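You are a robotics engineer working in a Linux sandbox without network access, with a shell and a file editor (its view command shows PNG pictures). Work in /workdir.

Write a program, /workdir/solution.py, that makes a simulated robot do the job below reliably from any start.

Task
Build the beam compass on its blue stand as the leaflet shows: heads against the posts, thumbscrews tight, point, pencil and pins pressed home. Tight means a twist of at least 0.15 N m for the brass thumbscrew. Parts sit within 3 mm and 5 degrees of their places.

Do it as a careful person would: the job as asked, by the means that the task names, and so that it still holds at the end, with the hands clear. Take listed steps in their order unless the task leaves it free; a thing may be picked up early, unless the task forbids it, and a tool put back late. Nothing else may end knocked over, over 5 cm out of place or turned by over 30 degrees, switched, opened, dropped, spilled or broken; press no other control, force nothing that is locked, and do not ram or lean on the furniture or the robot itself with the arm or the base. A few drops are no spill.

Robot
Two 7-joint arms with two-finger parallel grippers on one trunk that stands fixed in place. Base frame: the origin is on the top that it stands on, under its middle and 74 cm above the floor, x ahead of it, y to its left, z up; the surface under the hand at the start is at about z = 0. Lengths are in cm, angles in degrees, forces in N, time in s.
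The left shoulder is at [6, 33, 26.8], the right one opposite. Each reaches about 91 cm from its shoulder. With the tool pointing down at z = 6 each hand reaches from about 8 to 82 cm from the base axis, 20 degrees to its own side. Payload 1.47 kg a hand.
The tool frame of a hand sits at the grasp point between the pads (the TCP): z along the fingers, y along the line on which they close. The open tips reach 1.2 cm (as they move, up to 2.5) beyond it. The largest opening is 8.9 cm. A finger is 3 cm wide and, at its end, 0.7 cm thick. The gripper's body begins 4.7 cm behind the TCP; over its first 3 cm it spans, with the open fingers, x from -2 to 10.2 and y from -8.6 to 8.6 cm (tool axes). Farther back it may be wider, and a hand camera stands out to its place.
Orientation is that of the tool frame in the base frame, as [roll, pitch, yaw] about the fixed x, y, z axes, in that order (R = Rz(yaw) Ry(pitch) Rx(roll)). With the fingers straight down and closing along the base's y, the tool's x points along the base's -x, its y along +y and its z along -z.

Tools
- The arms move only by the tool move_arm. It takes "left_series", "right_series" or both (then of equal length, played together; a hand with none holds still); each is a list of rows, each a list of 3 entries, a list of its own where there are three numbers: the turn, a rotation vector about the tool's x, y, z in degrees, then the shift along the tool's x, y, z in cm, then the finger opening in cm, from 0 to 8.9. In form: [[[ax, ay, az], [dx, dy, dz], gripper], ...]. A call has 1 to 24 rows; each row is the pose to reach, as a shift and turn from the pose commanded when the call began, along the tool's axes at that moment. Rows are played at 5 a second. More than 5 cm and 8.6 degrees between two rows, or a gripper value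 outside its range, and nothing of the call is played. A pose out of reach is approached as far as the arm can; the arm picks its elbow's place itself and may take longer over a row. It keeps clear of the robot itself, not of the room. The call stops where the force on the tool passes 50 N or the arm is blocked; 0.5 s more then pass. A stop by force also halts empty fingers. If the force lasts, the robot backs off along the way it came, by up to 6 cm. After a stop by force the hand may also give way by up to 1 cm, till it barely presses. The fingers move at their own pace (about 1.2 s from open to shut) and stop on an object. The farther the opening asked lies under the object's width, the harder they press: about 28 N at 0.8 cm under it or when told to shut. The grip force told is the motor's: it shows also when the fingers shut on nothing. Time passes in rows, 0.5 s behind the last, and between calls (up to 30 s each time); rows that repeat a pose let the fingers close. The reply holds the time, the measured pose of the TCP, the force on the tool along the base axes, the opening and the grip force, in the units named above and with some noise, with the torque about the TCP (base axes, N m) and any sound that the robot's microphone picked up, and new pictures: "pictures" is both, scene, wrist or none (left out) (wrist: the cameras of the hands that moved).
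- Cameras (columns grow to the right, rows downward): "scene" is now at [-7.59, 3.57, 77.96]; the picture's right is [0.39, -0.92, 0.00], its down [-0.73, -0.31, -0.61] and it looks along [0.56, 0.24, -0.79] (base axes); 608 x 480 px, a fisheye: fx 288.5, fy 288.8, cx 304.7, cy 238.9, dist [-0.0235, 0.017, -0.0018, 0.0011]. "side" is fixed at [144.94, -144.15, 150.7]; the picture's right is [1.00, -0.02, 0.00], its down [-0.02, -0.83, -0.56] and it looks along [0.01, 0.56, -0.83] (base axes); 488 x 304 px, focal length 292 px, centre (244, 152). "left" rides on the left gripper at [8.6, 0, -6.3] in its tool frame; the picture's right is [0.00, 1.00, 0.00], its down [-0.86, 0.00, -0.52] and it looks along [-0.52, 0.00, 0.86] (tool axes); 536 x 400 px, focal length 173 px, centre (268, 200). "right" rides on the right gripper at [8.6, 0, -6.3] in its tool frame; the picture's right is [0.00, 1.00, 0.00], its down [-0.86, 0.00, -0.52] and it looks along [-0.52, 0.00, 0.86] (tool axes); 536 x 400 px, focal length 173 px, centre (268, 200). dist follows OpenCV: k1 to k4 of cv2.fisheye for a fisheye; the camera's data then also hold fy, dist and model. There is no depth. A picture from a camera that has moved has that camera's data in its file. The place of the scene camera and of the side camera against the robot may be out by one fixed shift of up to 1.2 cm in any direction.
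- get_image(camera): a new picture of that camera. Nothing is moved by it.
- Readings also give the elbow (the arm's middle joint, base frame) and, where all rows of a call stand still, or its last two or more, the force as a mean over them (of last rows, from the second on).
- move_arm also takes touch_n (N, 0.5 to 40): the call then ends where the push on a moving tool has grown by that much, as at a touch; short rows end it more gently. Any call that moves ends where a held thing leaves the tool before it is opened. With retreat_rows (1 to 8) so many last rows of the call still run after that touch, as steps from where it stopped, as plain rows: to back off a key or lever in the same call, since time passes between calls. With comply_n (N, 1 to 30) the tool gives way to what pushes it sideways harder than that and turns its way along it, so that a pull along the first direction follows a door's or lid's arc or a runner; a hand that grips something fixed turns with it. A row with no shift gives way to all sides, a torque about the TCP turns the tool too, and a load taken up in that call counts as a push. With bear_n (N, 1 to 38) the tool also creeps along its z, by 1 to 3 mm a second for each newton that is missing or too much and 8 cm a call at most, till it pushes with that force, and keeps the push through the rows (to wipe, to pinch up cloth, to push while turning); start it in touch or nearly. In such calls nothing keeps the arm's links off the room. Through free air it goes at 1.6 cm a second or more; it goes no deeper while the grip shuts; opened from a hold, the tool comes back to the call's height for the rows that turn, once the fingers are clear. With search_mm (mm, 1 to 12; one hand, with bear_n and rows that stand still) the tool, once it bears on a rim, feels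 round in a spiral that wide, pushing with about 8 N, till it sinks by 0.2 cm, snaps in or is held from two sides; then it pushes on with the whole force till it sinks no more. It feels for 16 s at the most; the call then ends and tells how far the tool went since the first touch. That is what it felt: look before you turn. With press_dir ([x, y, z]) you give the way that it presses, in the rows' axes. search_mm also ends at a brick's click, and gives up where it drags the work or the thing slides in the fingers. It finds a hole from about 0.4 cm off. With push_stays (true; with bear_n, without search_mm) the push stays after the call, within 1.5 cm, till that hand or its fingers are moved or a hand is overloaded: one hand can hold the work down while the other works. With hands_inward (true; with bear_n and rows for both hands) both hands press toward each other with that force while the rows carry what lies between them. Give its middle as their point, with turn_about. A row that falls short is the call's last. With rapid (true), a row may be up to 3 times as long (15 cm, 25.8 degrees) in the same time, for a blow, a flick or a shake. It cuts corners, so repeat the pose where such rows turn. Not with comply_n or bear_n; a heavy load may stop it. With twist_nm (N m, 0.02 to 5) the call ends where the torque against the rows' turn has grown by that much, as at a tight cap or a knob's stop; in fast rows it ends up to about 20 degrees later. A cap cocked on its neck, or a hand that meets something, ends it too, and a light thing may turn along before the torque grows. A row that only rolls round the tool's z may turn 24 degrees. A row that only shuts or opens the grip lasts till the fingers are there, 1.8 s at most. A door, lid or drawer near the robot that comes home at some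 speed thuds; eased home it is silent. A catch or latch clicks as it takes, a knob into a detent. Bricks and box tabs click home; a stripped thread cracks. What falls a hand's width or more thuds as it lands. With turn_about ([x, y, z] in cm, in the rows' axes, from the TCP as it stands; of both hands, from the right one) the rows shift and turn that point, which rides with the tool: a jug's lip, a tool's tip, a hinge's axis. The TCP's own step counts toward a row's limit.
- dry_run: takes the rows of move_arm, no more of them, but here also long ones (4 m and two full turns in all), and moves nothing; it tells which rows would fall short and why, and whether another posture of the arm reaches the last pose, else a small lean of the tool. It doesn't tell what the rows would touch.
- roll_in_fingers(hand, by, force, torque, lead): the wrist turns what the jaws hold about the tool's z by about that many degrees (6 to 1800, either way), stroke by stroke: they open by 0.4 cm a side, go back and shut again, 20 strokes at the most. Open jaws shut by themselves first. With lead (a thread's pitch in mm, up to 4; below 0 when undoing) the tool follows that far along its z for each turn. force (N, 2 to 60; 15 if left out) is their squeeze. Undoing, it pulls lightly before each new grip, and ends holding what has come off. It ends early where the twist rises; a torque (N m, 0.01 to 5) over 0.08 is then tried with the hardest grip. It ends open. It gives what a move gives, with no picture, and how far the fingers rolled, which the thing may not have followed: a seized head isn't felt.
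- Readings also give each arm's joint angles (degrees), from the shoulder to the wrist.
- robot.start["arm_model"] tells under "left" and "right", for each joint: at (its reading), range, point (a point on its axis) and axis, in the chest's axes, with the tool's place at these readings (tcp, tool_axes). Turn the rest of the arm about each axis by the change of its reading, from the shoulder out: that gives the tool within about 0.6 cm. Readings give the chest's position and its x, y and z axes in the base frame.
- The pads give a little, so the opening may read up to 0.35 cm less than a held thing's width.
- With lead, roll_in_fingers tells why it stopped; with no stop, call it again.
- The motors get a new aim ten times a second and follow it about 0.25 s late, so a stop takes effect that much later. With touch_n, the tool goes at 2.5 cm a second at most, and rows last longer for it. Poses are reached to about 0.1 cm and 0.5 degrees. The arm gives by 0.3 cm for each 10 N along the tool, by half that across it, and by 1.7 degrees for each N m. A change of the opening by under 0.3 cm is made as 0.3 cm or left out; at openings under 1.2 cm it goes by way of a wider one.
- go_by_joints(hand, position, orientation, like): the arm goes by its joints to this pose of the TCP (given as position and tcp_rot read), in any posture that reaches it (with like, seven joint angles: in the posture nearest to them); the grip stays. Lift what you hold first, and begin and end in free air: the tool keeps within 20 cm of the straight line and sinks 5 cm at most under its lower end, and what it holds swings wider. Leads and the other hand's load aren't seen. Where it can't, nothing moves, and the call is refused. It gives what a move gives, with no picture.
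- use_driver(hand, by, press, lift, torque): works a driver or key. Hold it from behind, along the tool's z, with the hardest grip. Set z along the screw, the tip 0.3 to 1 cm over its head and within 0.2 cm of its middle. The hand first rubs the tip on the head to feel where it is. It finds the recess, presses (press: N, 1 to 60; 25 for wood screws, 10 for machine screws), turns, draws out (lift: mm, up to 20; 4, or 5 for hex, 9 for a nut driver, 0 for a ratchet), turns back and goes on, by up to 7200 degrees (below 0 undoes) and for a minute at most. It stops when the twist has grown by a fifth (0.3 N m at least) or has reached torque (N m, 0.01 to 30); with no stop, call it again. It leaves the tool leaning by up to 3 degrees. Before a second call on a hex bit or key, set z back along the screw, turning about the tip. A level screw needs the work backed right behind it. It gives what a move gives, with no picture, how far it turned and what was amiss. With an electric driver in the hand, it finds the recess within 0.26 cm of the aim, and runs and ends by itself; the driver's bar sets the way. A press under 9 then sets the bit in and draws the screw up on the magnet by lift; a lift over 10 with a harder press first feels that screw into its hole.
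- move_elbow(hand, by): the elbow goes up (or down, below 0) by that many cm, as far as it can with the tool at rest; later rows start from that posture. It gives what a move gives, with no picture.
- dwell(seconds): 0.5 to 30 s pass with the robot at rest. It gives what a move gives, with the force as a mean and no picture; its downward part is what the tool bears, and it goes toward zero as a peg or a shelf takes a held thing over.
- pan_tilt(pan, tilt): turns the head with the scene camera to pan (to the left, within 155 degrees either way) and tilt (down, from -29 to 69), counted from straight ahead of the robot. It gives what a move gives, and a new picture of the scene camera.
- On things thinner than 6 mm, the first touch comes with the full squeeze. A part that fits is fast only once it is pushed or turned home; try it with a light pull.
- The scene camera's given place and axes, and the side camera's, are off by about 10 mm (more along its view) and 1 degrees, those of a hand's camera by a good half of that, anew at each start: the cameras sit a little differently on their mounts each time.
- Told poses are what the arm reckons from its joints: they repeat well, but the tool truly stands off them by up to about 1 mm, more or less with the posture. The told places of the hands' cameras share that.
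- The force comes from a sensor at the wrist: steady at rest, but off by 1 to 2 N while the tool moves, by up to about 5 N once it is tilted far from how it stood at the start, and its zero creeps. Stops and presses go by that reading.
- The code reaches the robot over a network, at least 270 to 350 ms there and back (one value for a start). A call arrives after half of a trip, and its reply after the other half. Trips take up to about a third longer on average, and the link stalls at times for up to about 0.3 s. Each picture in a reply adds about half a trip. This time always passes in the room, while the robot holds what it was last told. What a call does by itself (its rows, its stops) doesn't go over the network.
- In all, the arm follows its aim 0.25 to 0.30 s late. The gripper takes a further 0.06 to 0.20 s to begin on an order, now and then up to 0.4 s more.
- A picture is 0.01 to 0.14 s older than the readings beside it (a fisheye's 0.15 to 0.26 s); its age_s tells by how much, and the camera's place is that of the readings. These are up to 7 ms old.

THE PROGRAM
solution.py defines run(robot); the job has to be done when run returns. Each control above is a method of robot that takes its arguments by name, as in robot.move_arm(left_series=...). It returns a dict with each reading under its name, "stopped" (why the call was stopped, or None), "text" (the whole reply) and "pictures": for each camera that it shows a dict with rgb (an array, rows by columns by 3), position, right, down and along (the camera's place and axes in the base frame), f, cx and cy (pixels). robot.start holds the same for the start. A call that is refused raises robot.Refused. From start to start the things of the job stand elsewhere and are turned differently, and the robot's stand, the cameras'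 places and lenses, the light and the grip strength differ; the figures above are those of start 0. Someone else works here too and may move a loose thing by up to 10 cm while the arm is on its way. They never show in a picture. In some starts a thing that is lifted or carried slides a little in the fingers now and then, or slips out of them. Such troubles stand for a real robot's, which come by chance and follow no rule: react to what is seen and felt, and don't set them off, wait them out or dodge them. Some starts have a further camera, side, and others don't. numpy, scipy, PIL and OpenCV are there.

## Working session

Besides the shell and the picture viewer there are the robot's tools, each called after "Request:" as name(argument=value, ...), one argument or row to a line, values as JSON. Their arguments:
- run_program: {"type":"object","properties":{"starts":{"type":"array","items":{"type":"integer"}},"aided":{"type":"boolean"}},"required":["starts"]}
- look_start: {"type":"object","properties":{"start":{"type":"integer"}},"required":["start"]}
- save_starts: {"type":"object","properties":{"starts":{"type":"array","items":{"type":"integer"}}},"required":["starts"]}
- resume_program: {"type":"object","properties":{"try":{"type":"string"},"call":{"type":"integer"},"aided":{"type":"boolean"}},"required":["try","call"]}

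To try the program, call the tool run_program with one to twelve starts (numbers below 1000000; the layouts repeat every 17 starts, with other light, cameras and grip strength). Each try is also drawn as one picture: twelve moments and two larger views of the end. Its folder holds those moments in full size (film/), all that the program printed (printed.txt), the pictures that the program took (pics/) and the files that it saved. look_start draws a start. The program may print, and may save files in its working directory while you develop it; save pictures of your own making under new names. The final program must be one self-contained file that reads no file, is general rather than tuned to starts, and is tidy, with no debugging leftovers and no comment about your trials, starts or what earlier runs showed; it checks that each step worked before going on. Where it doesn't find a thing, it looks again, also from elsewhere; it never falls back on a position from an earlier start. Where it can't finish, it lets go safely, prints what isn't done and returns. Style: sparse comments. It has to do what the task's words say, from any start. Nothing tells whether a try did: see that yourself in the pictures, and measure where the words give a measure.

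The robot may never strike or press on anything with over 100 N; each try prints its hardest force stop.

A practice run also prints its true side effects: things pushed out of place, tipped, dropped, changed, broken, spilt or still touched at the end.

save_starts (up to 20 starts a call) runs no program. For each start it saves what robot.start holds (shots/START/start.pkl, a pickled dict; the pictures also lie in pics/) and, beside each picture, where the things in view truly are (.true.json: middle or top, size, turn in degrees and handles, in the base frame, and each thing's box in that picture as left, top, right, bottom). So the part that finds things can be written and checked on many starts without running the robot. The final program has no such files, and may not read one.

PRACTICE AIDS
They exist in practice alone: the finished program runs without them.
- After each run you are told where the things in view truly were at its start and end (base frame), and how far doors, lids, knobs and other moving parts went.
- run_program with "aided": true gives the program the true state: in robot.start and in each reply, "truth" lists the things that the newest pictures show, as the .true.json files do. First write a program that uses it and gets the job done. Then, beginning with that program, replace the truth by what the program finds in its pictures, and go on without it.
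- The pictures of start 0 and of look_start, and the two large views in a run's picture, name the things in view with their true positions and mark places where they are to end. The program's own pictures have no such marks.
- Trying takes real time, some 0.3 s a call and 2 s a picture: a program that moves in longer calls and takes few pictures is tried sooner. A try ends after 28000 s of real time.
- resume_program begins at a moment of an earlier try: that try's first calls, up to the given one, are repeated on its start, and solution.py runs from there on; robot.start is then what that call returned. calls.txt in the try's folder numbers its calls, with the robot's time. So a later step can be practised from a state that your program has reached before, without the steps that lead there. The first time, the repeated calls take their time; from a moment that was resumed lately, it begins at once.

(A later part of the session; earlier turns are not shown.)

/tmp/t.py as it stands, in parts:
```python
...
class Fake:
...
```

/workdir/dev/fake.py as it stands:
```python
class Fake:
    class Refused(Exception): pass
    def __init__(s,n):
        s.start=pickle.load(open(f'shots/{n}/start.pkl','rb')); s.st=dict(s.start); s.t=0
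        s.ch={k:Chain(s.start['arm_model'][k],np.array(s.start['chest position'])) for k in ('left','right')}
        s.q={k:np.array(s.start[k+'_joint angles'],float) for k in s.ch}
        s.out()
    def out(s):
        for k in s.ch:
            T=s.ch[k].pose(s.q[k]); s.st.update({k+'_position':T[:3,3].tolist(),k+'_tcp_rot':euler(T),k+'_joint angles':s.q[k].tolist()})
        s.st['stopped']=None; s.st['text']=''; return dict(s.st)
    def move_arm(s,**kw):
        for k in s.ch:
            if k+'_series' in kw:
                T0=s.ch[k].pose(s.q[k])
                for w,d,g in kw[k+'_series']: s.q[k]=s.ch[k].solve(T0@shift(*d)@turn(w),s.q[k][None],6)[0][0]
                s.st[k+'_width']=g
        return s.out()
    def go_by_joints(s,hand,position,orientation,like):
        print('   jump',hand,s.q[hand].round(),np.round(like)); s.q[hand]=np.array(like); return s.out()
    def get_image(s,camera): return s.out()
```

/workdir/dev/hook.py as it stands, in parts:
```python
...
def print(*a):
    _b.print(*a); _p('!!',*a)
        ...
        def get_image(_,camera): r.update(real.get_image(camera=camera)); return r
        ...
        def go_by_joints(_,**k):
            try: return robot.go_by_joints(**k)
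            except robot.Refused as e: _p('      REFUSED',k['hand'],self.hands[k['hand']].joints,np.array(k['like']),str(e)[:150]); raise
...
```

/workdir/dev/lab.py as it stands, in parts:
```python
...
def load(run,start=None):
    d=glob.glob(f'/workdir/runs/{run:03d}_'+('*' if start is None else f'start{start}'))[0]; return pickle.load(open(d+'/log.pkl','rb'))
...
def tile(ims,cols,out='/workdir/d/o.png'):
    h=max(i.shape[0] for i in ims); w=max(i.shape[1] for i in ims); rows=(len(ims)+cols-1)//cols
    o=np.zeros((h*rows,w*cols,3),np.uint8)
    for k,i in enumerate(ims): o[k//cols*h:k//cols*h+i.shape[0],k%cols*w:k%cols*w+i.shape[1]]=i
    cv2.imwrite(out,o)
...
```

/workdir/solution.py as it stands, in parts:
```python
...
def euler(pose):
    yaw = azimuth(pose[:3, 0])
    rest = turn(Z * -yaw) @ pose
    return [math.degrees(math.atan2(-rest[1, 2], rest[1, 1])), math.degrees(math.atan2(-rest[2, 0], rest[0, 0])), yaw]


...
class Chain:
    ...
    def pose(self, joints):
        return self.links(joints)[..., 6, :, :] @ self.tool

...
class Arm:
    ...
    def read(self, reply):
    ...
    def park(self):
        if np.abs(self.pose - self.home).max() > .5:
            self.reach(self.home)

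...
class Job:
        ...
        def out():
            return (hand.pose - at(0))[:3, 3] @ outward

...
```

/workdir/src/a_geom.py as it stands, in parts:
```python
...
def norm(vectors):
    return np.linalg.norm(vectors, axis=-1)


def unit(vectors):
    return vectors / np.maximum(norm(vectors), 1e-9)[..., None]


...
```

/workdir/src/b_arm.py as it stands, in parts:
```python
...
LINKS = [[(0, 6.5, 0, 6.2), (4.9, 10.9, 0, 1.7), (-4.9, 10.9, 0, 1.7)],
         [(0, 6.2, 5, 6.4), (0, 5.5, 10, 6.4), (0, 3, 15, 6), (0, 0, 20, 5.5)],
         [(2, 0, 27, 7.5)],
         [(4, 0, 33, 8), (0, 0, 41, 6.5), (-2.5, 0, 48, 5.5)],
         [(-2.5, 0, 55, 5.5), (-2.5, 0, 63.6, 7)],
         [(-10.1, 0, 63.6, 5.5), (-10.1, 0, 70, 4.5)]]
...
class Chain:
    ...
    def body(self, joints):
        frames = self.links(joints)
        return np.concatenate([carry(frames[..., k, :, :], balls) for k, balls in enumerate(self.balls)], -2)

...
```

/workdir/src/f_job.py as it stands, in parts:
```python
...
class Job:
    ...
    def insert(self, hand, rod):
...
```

Request:
run_program(
  starts=[1,11,3],
  aided=true,
)

```text
start 1: the program ran to its end; ended at 121 s after 54 calls; force stops 0; side effects: none; picture: runs/045_start1/film.png
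truly, at the start (base frame, cm): compass beam middle [51.8, 9.2, 1.8], turned -91.0 degrees; dark sliding head middle [34.0, -15.3, 2.7], turned -121.0 degrees; red sliding head middle [37.1, 28.4, 2.7], turned 96.0 degrees; brass thumbscrew middle [37.1, -31.1, 1.7], turned 146.0 degrees; steel centre point middle [48.5, -17.9, 4.9], turned 90.0 degrees; black stop pin middle [45.6, -23.3, 1.5], turned -165.0 degrees; brass thumbscrew middle [37.8, 44.0, 1.7], turned 168.0 degrees; blue pencil stub middle [48.6, 28.0, 4.9], turned 90.0 degrees; black stop pin middle [44.2, 43.7, 1.5], turned -150.0 degrees; compass stand middle [39.5, 5.0, 4.6], turned 90.0 degrees; compass board middle [44.5, 5.0, 2.2], turned 90.0 degrees
truly, at the end (base frame, cm): compass beam middle [51.8, 9.2, 1.8], turned -91.0 degrees; dark sliding head middle [34.0, -15.3, 2.7], turned -121.0 degrees; red sliding head middle [37.1, 28.4, 2.7], turned 96.0 degrees; brass thumbscrew middle [37.1, -31.1, 1.7], turned 146.0 degrees; steel centre point middle [48.5, -17.9, 4.9], turned 90.0 degrees; black stop pin middle [45.6, -23.3, 1.5], turned -165.0 degrees; brass thumbscrew middle [37.8, 44.0, 1.7], turned 168.0 degrees; blue pencil stub middle [48.6, 28.0, 4.9], turned 90.0 degrees; black stop pin middle [44.2, 43.7, 1.5], turned -150.0 degrees; compass stand middle [39.5, 5.0, 4.6], turned 90.0 degrees; compass board middle [44.5, 5.0, 2.2], turned 90.0 degrees; compass leaflet middle [16.1, 3.4, 13.3], turned 88.0 degrees
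bow [-1.81, 46.09, 52.3] ball 8 [ 2.  45.6 52.8  8. ] ymax 53.6 
at [ 95.1 -15.5 -90.1 135.6 -21.2  46.5 -40.2] [47.9 30.  12. ] elbow [11.9, 40.3, 54.99] ball 8 [15.4 39.6 53.3  8. ] ymax 47.6 
  out [ 92.  -16.2 -89.7 135.7 -22.2  46.7 -42.1] [48.  32.  11.9] elbow [11.51, 40.97, 54.9] ball 8 [15.  40.3 53.3  8. ] ymax 48.3 
  out [ 89.1 -17.  -89.4 135.6 -23.1  47.1 -44.1] [47.9 34.  12. ] elbow [11.1, 41.59, 54.8] ball 8 [14.6 41.1 53.2  8. ] ymax 49.1 
  out [ 87.1 -17.7 -90.  135.4 -24.   47.4 -46.2] [47.9 36.  12. ] elbow [10.79, 42.13, 54.69] ball 8 [14.3 41.8 53.   8. ] ymax 49.8 
  out [ 85.6 -18.4 -91.1 134.9 -24.9  47.7 -48.3] [47.9 38.  12. ] elbow [10.49, 42.7, 54.61] ball 8 [14.  42.5 52.9  8. ] ymax 50.5 
  out [ 84.4 -19.1 -92.4 134.2 -25.7  48.1 -50.3] [48. 40. 12.] elbow [10.28, 43.3, 54.41] ball 8 [13.8 43.2 52.8  8. ] ymax 51.2 
  out [ 83.7 -20.  -94.2 133.3 -26.7  48.6 -52.4] [48. 42. 12.] elbow [10.09, 43.91, 54.21] ball 8 [13.6 44.  52.6  8. ] ymax 52.0 
  out [ 83.3 -20.8 -96.  132.2 -27.5  49.2 -54.3] [48. 44. 12.] elbow [9.89, 44.5, 53.99] ball 8 [13.5 44.7 52.4  8. ] ymax 52.7 
  out [ 83.  -21.8 -97.9 131.1 -28.6  49.7 -56.1] [48. 46. 12.] elbow [9.79, 45.09, 53.71] ball 12 [40.4 46.6 36.7  7. ] ymax 53.6 
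  out [ 82.9 -22.9 -99.8 129.6 -29.6  50.4 -57.9] [48.  47.9 12.1] elbow [9.6, 45.8, 53.4] ball 12 [40.5 48.4 36.7  7. ] ymax 55.4 
  out [  83.1  -24.3 -101.9  127.9  -30.7   51.3  -59.6] [48.  50.  12.1] elbow [9.5, 46.5, 53.09] ball 12 [40.5 50.2 36.7  7. ] ymax 57.2 
  out [  83.3  -25.7 -104.   126.   -31.9   52.2  -61.2] [48.  52.  12.1] elbow [9.51, 47.3, 52.72] ball 12 [40.5 52.  36.8  7. ] ymax 59.0 
  out [  83.7  -27.2 -106.   124.   -33.1   53.2  -62.8] [48.  54.  12.1] elbow [9.4, 48.1, 52.21] ball 12 [40.5 53.8 36.7  7. ] ymax 60.8 
  out [  84.2  -28.8 -107.8  121.8  -34.2   54.2  -64.3] [48.  56.  12.1] elbow [9.4, 49.01, 51.69] ball 12 [40.5 55.5 36.8  7. ] ymax 62.5 
  out [  84.5  -30.3 -109.4  119.5  -35.2   55.3  -65.9] [48.  57.9 12.1] elbow [9.41, 49.72, 51.19] ball 12 [40.5 57.3 36.8  7. ] ymax 64.3 
jump [ 46.3 -37.6 -42.4 131.9 -24.9  79.1  15.7] [40.1 38.  27.9] elbow [-1.69, 46.21, 52.41] ball 8 [ 2.2 45.6 52.8  8. ] ymax 53.6 
jump [ 61.8 -89.3 -74.  155.8 -89.5  90.4  68.9] [39.4 44.7 11. ] elbow [-3.41, 61.19, 28.61] ball 8 [ 0.2 59.9 29.3  8. ] ymax 67.9 
jump [ 129.8  -88.7  -99.9   94.8   -2.1  107.3 -100.7] [40.  15.9 19.6] elbow [28.71, 52.21, 26.6] ball 7 [24.8 52.5 27.1  7.5] ymax 60.0

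start 11: the program ran to its end; ended at 116 s after 52 calls; force stops 0; side effects: none; picture: runs/045_start11/film.png
truly, at the start (base frame, cm): compass beam middle [54.0, -5.0, 2.7], turned 90.0 degrees; dark sliding head middle [31.6, -27.5, 2.7], turned -79.0 degrees; red sliding head middle [43.6, 19.3, 2.7], turned 24.0 degrees; brass thumbscrew middle [35.8, -32.7, 1.7], turned 146.0 degrees; steel centre point middle [48.5, -28.0, 4.9], turned 90.0 degrees; black stop pin middle [46.6, -41.5, 1.5], turned 176.0 degrees; brass thumbscrew middle [42.5, 37.0, 1.3], turned 81.0 degrees; blue pencil stub middle [48.6, 18.0, 4.9], turned 90.0 degrees; black stop pin middle [45.2, 29.1, 1.5], turned -139.0 degrees; compass stand middle [39.5, -5.0, 4.6], turned 90.0 degrees; compass board middle [44.5, -5.0, 2.2], turned 90.0 degrees; compass leaflet middle [16.5, -5.3, 13.3], turned 92.0 degrees
truly, at the end (base frame, cm): compass beam middle [54.0, -5.0, 2.7], turned 90.0 degrees; dark sliding head middle [31.6, -27.5, 2.7], turned -79.0 degrees; red sliding head middle [43.6, 19.3, 2.7], turned 24.0 degrees; brass thumbscrew middle [35.8, -32.7, 1.7], turned 146.0 degrees; steel centre point middle [48.5, -28.0, 4.9], turned 90.0 degrees; black stop pin middle [46.6, -41.5, 1.5], turned 176.0 degrees; brass thumbscrew middle [42.5, 37.0, 1.3], turned 81.0 degrees; blue pencil stub middle [48.6, 18.0, 4.9], turned 90.0 degrees; black stop pin middle [45.2, 29.1, 1.5], turned -139.0 degrees; compass stand middle [39.5, -5.0, 4.6], turned 90.0 degrees; compass board middle [44.5, -5.0, 2.2], turned 90.0 degrees; compass leaflet middle [16.5, -5.3, 13.3], turned 92.0 degrees
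.6 
at [ 95.  -14.2 -90.1 135.8 -20.4  45.7 -40.5] [48.1 30.1 12. ] elbow [11.9, 39.71, 55.2] ball 8 [15.3 39.  53.5  8. ] ymax 47.0 
  out [ 91.7 -15.  -89.5 135.8 -21.4  45.9 -42.4] [48.2 32.1 12.1] elbow [11.5, 40.4, 55.1] ball 8 [14.9 39.8 53.4  8. ] ymax 47.8 
  out [ 88.6 -15.8 -89.  135.8 -22.3  46.3 -44.4] [48.1 34.1 12.1] elbow [11.11, 41.01, 55.01] ball 8 [14.5 40.6 53.3  8. ] ymax 48.6 
  out [ 86.7 -16.5 -89.7 135.5 -23.3  46.5 -46.5] [48.1 36.1 12.1] elbow [10.79, 41.6, 54.88] ball 8 [14.3 41.3 53.2  8. ] ymax 49.3 
  out [ 85.3 -17.2 -90.9 135.1 -24.1  46.8 -48.5] [48.1 38.  12. ] elbow [10.51, 42.19, 54.79] ball 8 [14.  42.  53.1  8. ] ymax 50.0 
  out [ 83.8 -17.9 -91.9 134.5 -24.9  47.2 -50.6] [48.1 40.  12.1] elbow [10.2, 42.72, 54.61] ball 8 [13.8 42.7 53.   8. ] ymax 50.7 
  out [ 83.4 -18.8 -94.1 133.6 -25.9  47.7 -52.7] [48.1 42.1 12.1] elbow [10.11, 43.29, 54.39] ball 8 [13.6 43.5 52.8  8. ] ymax 51.5 
  out [ 83.2 -19.7 -96.  132.5 -26.8  48.2 -54.5] [48.1 44.1 12.1] elbow [10.02, 43.89, 54.2] ball 8 [13.5 44.2 52.6  8. ] ymax 52.2 
  out [ 83.1 -20.8 -98.1 131.3 -27.9  48.7 -56.3] [48.1 46.1 12.1] elbow [9.81, 44.61, 53.9] ball 12 [40.4 46.4 36.7  7. ] ymax 53.4 
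  out [  83.1  -22.  -100.2  129.9  -29.1   49.4  -58. ] [48.1 48.1 12.1] elbow [9.7, 45.41, 53.59] ball 12 [40.4 48.2 36.7  7. ] ymax 55.2 
  out [  83.4  -23.3 -102.4  128.1  -30.2   50.3  -59.7] [48.2 50.1 12.2] elbow [9.62, 46.1, 53.3] ball 12 [40.4 50.  36.7  7. ] ymax 57.0 
  out [  83.8  -24.9 -104.6  126.2  -31.5   51.2  -61.2] [48.2 52.1 12.1] elbow [9.61, 46.97, 52.8] ball 12 [40.5 51.9 36.7  7. ] ymax 58.9 
  out [  84.1  -26.4 -106.6  124.2  -32.7   52.1  -62.8] [48.2 54.1 12.1] elbow [9.51, 47.81, 52.39] ball 12 [40.5 53.7 36.7  7. ] ymax 60.7 
  out [  84.3  -28.  -108.2  122.1  -33.8   53.2  -64.4] [48.1 56.1 12.2] elbow [9.39, 48.61, 51.88] ball 12 [40.4 55.4 36.7  7. ] ymax 62.4 
  out [  84.8  -28.4 -108.6  121.6  -34.5   53.8  -65.2] [48.2 56.3 12.1] elbow [9.52, 48.81, 51.79] ball 12 [40.6 55.6 36.7  7. ] ymax 62.6 stopped in row 5 (left hand): the arm was blocked (forearm on something outside); the comm
jump [ 46.  -37.5 -42.2 131.9 -24.7  78.8  15.2] [40.2 37.9 28. ] elbow [-1.71, 46.1, 52.38] ball 8 [ 2.1 45.5 52.8  8. ] ymax 53.5 
jump [ 48.5 -51.6 -51.5 140.2 -44.2  80.5  31.2] [37.7 45.1 23.3] elbow [-4.8, 51.4, 47.62] ball 8 [-0.9 51.  47.9  8. ] ymax 59.0 stopped (left hand): the arm was blocked (forearm on something outside); the commanded pos

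start 3: the program ran to its end; ended at 121 s after 54 calls; force stops 0; side effects: none; picture: runs/045_start3/film.png
truly, at the start (base frame, cm): compass beam middle [52.3, 2.1, 2.4], turned -105.0 degrees; dark sliding head middle [33.3, -29.4, 2.7], turned -159.0 degrees; red sliding head middle [31.1, 26.9, 2.7], turned -14.0 degrees; brass thumbscrew middle [37.4, -37.7, 1.7], turned -13.0 degrees; steel centre point middle [48.5, -23.0, 4.9], turned 90.0 degrees; black stop pin middle [42.6, -37.2, 1.5], turned 170.0 degrees; brass thumbscrew middle [37.8, 35.2, 1.7], turned 116.0 degrees; blue pencil stub middle [48.6, 23.0, 4.9], turned 90.0 degrees; black stop pin middle [48.5, 34.7, 1.5], turned 127.0 degrees; compass stand middle [39.5, 0.0, 4.6], turned 90.0 degrees; compass board middle [44.5, 0.0, 2.2], turned 90.0 degrees; compass leaflet middle [16.4, -1.1, 13.3], turned 91.0 degrees
truly, at the end (base frame, cm): compass beam middle [52.3, 2.1, 2.4], turned -105.0 degrees; dark sliding head middle [33.3, -29.4, 2.7], turned -159.0 degrees; red sliding head middle [31.1, 26.9, 2.7], turned -14.0 degrees; brass thumbscrew middle [37.4, -37.7, 1.7], turned -13.0 degrees; steel centre point middle [48.5, -23.0, 4.9], turned 90.0 degrees; black stop pin middle [42.6, -37.2, 1.5], turned 170.0 degrees; brass thumbscrew middle [37.8, 35.2, 1.7], turned 116.0 degrees; blue pencil stub middle [48.6, 23.0, 4.9], turned 90.0 degrees; black stop pin middle [48.5, 34.7, 1.5], turned 127.0 degrees; compass stand middle [39.5, 0.0, 4.6], turned 90.0 degrees; compass board middle [44.5, 0.0, 2.2], turned 90.0 degrees; compass leaflet middle [16.4, -1.1, 13.3], turned 91.0 degrees
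.9 -19.3  45.4 -41.4] [48.  30.  12.1] elbow [11.68, 39.4, 55.29] ball 8 [15.2 38.6 53.6  8. ] ymax 46.6 
  out [ 91.2 -14.3 -88.8 136.1 -20.2  45.6 -43.2] [48.1 31.9 12.1] elbow [11.4, 40.0, 55.19] ball 8 [14.8 39.4 53.5  8. ] ymax 47.4 
  out [ 88.7 -15.  -89.1 136.  -21.2  45.8 -45.3] [48.1 33.9 12. ] elbow [11.13, 40.59, 55.08] ball 8 [14.5 40.2 53.4  8. ] ymax 48.2 
  out [ 86.5 -15.8 -89.4 135.6 -22.1  46.2 -47.3] [48.1 35.9 12.1] elbow [10.81, 41.2, 55.0] ball 8 [14.3 40.9 53.3  8. ] ymax 48.9 
  out [ 85.2 -16.5 -90.8 135.3 -23.   46.4 -49.4] [48.1 37.9 12.1] elbow [10.5, 41.82, 54.9] ball 8 [14.  41.6 53.2  8. ] ymax 49.6 
  out [ 84.2 -17.2 -92.2 134.6 -23.9  46.8 -51.4] [48.1 39.9 12. ] elbow [10.31, 42.4, 54.72] ball 8 [13.8 42.3 53.1  8. ] ymax 50.3 
  out [ 83.8 -18.1 -94.3 133.7 -24.9  47.2 -53.3] [48.2 41.9 12.1] elbow [10.18, 42.99, 54.49] ball 8 [13.7 43.1 52.9  8. ] ymax 51.1 
  out [ 83.5 -19.  -96.3 132.7 -25.9  47.7 -55.2] [48.2 43.9 12. ] elbow [9.99, 43.59, 54.32] ball 8 [13.6 43.8 52.7  8. ] ymax 51.8 
  out [ 82.9 -20.1 -98.  131.5 -26.9  48.3 -57.1] [48.1 45.9 12.1] elbow [9.79, 44.29, 54.11] ball 12 [40.3 46.3 36.7  7. ] ymax 53.3 
  out [  83.3  -21.4 -100.5  130.   -28.2   49.1  -58.7] [48.1 47.9 12.1] elbow [9.79, 45.11, 53.71] ball 12 [40.4 48.1 36.7  7. ] ymax 55.1 
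  out [  83.6  -22.8 -102.7  128.4  -29.4   49.8  -60.2] [48.1 49.9 12. ] elbow [9.72, 45.9, 53.4] ball 12 [40.4 49.9 36.6  7. ] ymax 56.9 
  out [  83.8  -24.2 -104.7  126.7  -30.7   50.6  -61.8] [48.1 51.9 12. ] elbow [9.58, 46.7, 53.0] ball 12 [40.3 51.6 36.6  7. ] ymax 58.6 
  out [  84.2  -25.9 -106.8  124.6  -31.9   51.6  -63.3] [48.1 53.9 12. ] elbow [9.6, 47.58, 52.51] ball 12 [40.4 53.5 36.6  7. ] ymax 60.5 
  out [  84.6  -27.5 -108.6  122.3  -33.1   52.8  -64.8] [48.1 55.9 12.1] elbow [9.5, 48.4, 52.01] ball 12 [40.4 55.3 36.7  7. ] ymax 62.3 
  out [  85.5  -28.6 -111.1  120.1  -33.5   53.5  -66.9] [48.2 57.9 12.1] elbow [9.69, 49.0, 51.6] ball 12 [40.4 57.  36.6  7. ] ymax 64.0 
jump [ 45.2 -38.  -41.8 132.3 -24.4  78.8  15.1] [40. 38. 28.] elbow [-2.09, 46.09, 52.29] ball 8 [ 1.8 45.6 52.7  8. ] ymax 53.6 
jump [ 61.9 -89.5 -74.2 156.  -89.9  90.4  69. ] [39.3 44.6 10.9] elbow [-3.39, 61.2, 28.5] ball 8 [ 0.2 59.9 29.2  8. ] ymax 67.9 
jump [ 69.9 -89.3 -77.2 148.9 -79.3  92.4  48.1] [39.  41.   9.2] elbow [0.79, 62.32, 28.3] ball 8 [ 4.3 60.9 29.   8. ] ymax 68.9 stopped (left hand): the arm was blocked; the commanded pose is now the measured one
```

```bash
cd /workdir; for s in 1 11 3; do echo "-- $s"; grep -E -B1 'blocked|refused' runs/045_start$s/printed.txt | cut -c1-250; done
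```

```text
-- 1
-- 11
  out [ 48.1 -36.9 -78.8 141.1 -44.9  56.5 -19.1] [38. 54. 12.] elbow [-1.39, 48.9, 50.81] ball 12 [30.4 54.1 36.6  7. ] ymax 61.1 
  out [ 48.6 -36.6 -80.2 140.4 -44.9  56.7 -20.5] [37.8 54.7 11.8] elbow [-1.19, 48.99, 50.91] ball 12 [30.4 54.7 36.4  7. ] ymax 61.7 stopped in row 4 (left hand): the arm was blocked (forearm on something outside); the comm
--
  out [  84.3  -28.  -108.2  122.1  -33.8   53.2  -64.4] [48.1 56.1 12.2] elbow [9.39, 48.61, 51.88] ball 12 [40.4 55.4 36.7  7. ] ymax 62.4 
  out [  84.8  -28.4 -108.6  121.6  -34.5   53.8  -65.2] [48.2 56.3 12.1] elbow [9.52, 48.81, 51.79] ball 12 [40.6 55.6 36.7  7. ] ymax 62.6 stopped in row 5 (left hand): the arm was blocked (forearm on something outside); the comm
jump [ 46.  -37.5 -42.2 131.9 -24.7  78.8  15.2] [40.2 37.9 28. ] elbow [-1.71, 46.1, 52.38] ball 8 [ 2.1 45.5 52.8  8. ] ymax 53.5 
jump [ 48.5 -51.6 -51.5 140.2 -44.2  80.5  31.2] [37.7 45.1 23.3] elbow [-4.8, 51.4, 47.62] ball 8 [-0.9 51.  47.9  8. ] ymax 59.0 stopped (left hand): the arm was blocked (forearm on something outside); the commanded pos
-- 3
jump [ 61.9 -89.5 -74.2 156.  -89.9  90.4  69. ] [39.3 44.6 10.9] elbow [-3.39, 61.2, 28.5] ball 8 [ 0.2 59.9 29.2  8. ] ymax 67.9 
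jump [ 69.9 -89.3 -77.2 148.9 -79.3  92.4  48.1] [39.  41.   9.2] elbow [0.79, 62.32, 28.3] ball 8 [ 4.3 60.9 29.   8. ] ymax 68.9 stopped (left hand): the arm was blocked; the commanded pose is now the measured one
```

```bash
cd /workdir && cat > dev/ex_arm.py <<'EOF'

import pickle
def run(robot):
    job=Job(robot); out=[]
    for side in ('left','right'):
        h=job.hands[side]; s=h.sign
        h.park()
        for q in ([70,-10,-70,130,-10,60,0],[70,20,-80,120,20,60,0],[100,-30,-60,95,-30,80,0],[60,-40,-60,125,-90,80,0]):
            q=np.array(q,float); T=h.chain.pose(q)
            try: h.read(robot.go_by_joints(hand=side,position=T[:3,3].tolist(),orientation=euler(T),like=q.tolist()))
            except robot.Refused as e: print('refused',e); continue
            r=robot.pan_tilt(pan=55*s,tilt=45); pics=dict(r['pictures'])
            try: pics.update(robot.get_image(camera='side')['pictures'])
            except Exception as e: print(e)
            out.append((side,h.joints,pics)); print(side,h.joints,h.reply['stopped'])
        h.park()
    pickle.dump(out,open('arms.pkl','wb'))
EOF
cat src/*.py dev/ex_arm.py > solution.py
```

```text
(no output)
```

Request:
run_program(
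  starts=[0],
  aided=true,
)

```text
start 0: the program ran to its end; ended at 47 s after 28 calls; force stops 0; side effects: none; picture: runs/046_start0/film.png
truly, at the start (base frame, cm): compass beam middle [53.7, 2.5, 1.8], turned 69.0 degrees; dark sliding head middle [32.8, -14.5, 2.7], turned 43.0 degrees; red sliding head middle [30.1, 21.2, 2.7], turned 16.0 degrees; brass thumbscrew middle [33.1, -23.3, 1.7], turned -160.0 degrees; steel centre point middle [48.5, -17.9, 4.9], turned 90.0 degrees; black stop pin middle [48.1, -29.3, 1.5], turned 120.0 degrees; brass thumbscrew middle [38.5, 36.0, 3.0], turned 90.0 degrees; blue pencil stub middle [48.6, 28.0, 4.9], turned 90.0 degrees; black stop pin middle [43.8, 33.2, 1.5], turned 105.0 degrees
truly, at the end (base frame, cm): compass beam middle [53.7, 2.5, 1.8], turned 69.0 degrees; dark sliding head middle [32.8, -14.5, 2.7], turned 43.0 degrees; red sliding head middle [30.1, 21.2, 2.7], turned 16.0 degrees; brass thumbscrew middle [33.1, -23.3, 1.7], turned -160.0 degrees; steel centre point middle [48.5, -17.9, 4.9], turned 90.0 degrees; black stop pin middle [48.1, -29.3, 1.5], turned 120.0 degrees; brass thumbscrew middle [38.5, 36.0, 3.0], turned 90.0 degrees; blue pencil stub middle [48.6, 28.0, 4.9], turned 90.0 degrees; black stop pin middle [43.8, 33.2, 1.5], turned 105.0 degrees; compass stand middle [39.5, 5.0, 4.6], turned 90.0 degrees; compass board middle [44.5, 5.0, 2.2], turned 90.0 degrees
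left [ 71.2 -10.6 -71.2 129.9 -10.6  60.2   0.5] None
left [ 69.2  18.1 -78.7 120.1  17.9  59.6   1.7] None
left [ 96.5 -27.3 -59.3  95.2 -26.5  78.6  -2.3] None
left [ 5.640e+01 -3.650e+01 -5.900e+01  1.252e+02 -8.780e+01  7.610e+01
  1.000e-01] None
right [ 66.9  -8.5 -67.2 129.9  -8.3  60.   -1.3] None
right [ 68.7  18.3 -78.2 120.   17.9  59.6   1.6] None
right [ 96.7 -27.2 -59.4  95.2 -26.7  78.7  -2.2] None
right [ 56.8 -36.4 -59.3 124.8 -87.5  76.3  -0.2] None
```

```bash
cd /workdir; cat > dev/t_arm.py <<'EOF'
import sys; sys.path.insert(0,'dev')
from lab import *
D=pickle.load(open(glob.glob('runs/046_start0')[0]+'/arms.pkl','rb')); f=Fake(0)
def proj(p,P):
    L=(P-np.array(p['position']))@np.array([p['right'],p['down'],p['along']]).T
    if 'dist' in p:
        r=norm(L[:,:2]); t=np.arctan2(r,L[:,2]); k=p['dist']; td=t*(1+k[0]*t**2+k[1]*t**4+k[2]*t**6+k[3]*t**8)
        return L[:,:2]/r[:,None]*td[:,None]*p['f']+(p['cx'],p['cy'])
    return L[:,:2]/L[:,2:]*p['f']+(p['cx'],p['cy'])
ims=[]
for side,q,pics in D:
    if side!=sys.argv[1]: continue
    B=f.ch[side].body(q); p=pics[sys.argv[2]]; sc=1.5 if sys.argv[2]=='scene' else 5
    im=cv2.resize(p['rgb'][...,::-1],None,fx=sc,fy=sc,interpolation=cv2.INTER_CUBIC); im=(255*(im/255.)**1.6).astype('u1')
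    cols=np.repeat([(255,0,0),(0,160,0),(0,0,255),(255,0,255),(0,140,255),(255,255,0)],[len(l) for l in LINKS],0)
    for b,c in zip(B,cols):
        v=unit(b[:3]-p['position']); u=unit(np.cross(v,Z+.1)); w=np.cross(v,u); a=np.linspace(0,6.3,40)[:,None]
        cv2.polylines(im,[(proj(p,b[:3]+b[3]*(np.cos(a)*u+np.sin(a)*w))*sc).astype('i4')],0,c.tolist(),1)
    if sc==5:
        c=(proj(p,B[:,:3]).mean(0)*sc).astype(int); x0=max(0,c[0]-400); y0=max(0,c[1]-300); im=im[y0:y0+600,x0:x0+800]
    ims.append(im)
tile(ims,2)
EOF
python3 dev/t_arm.py left scene
```

```text
(no output)
```

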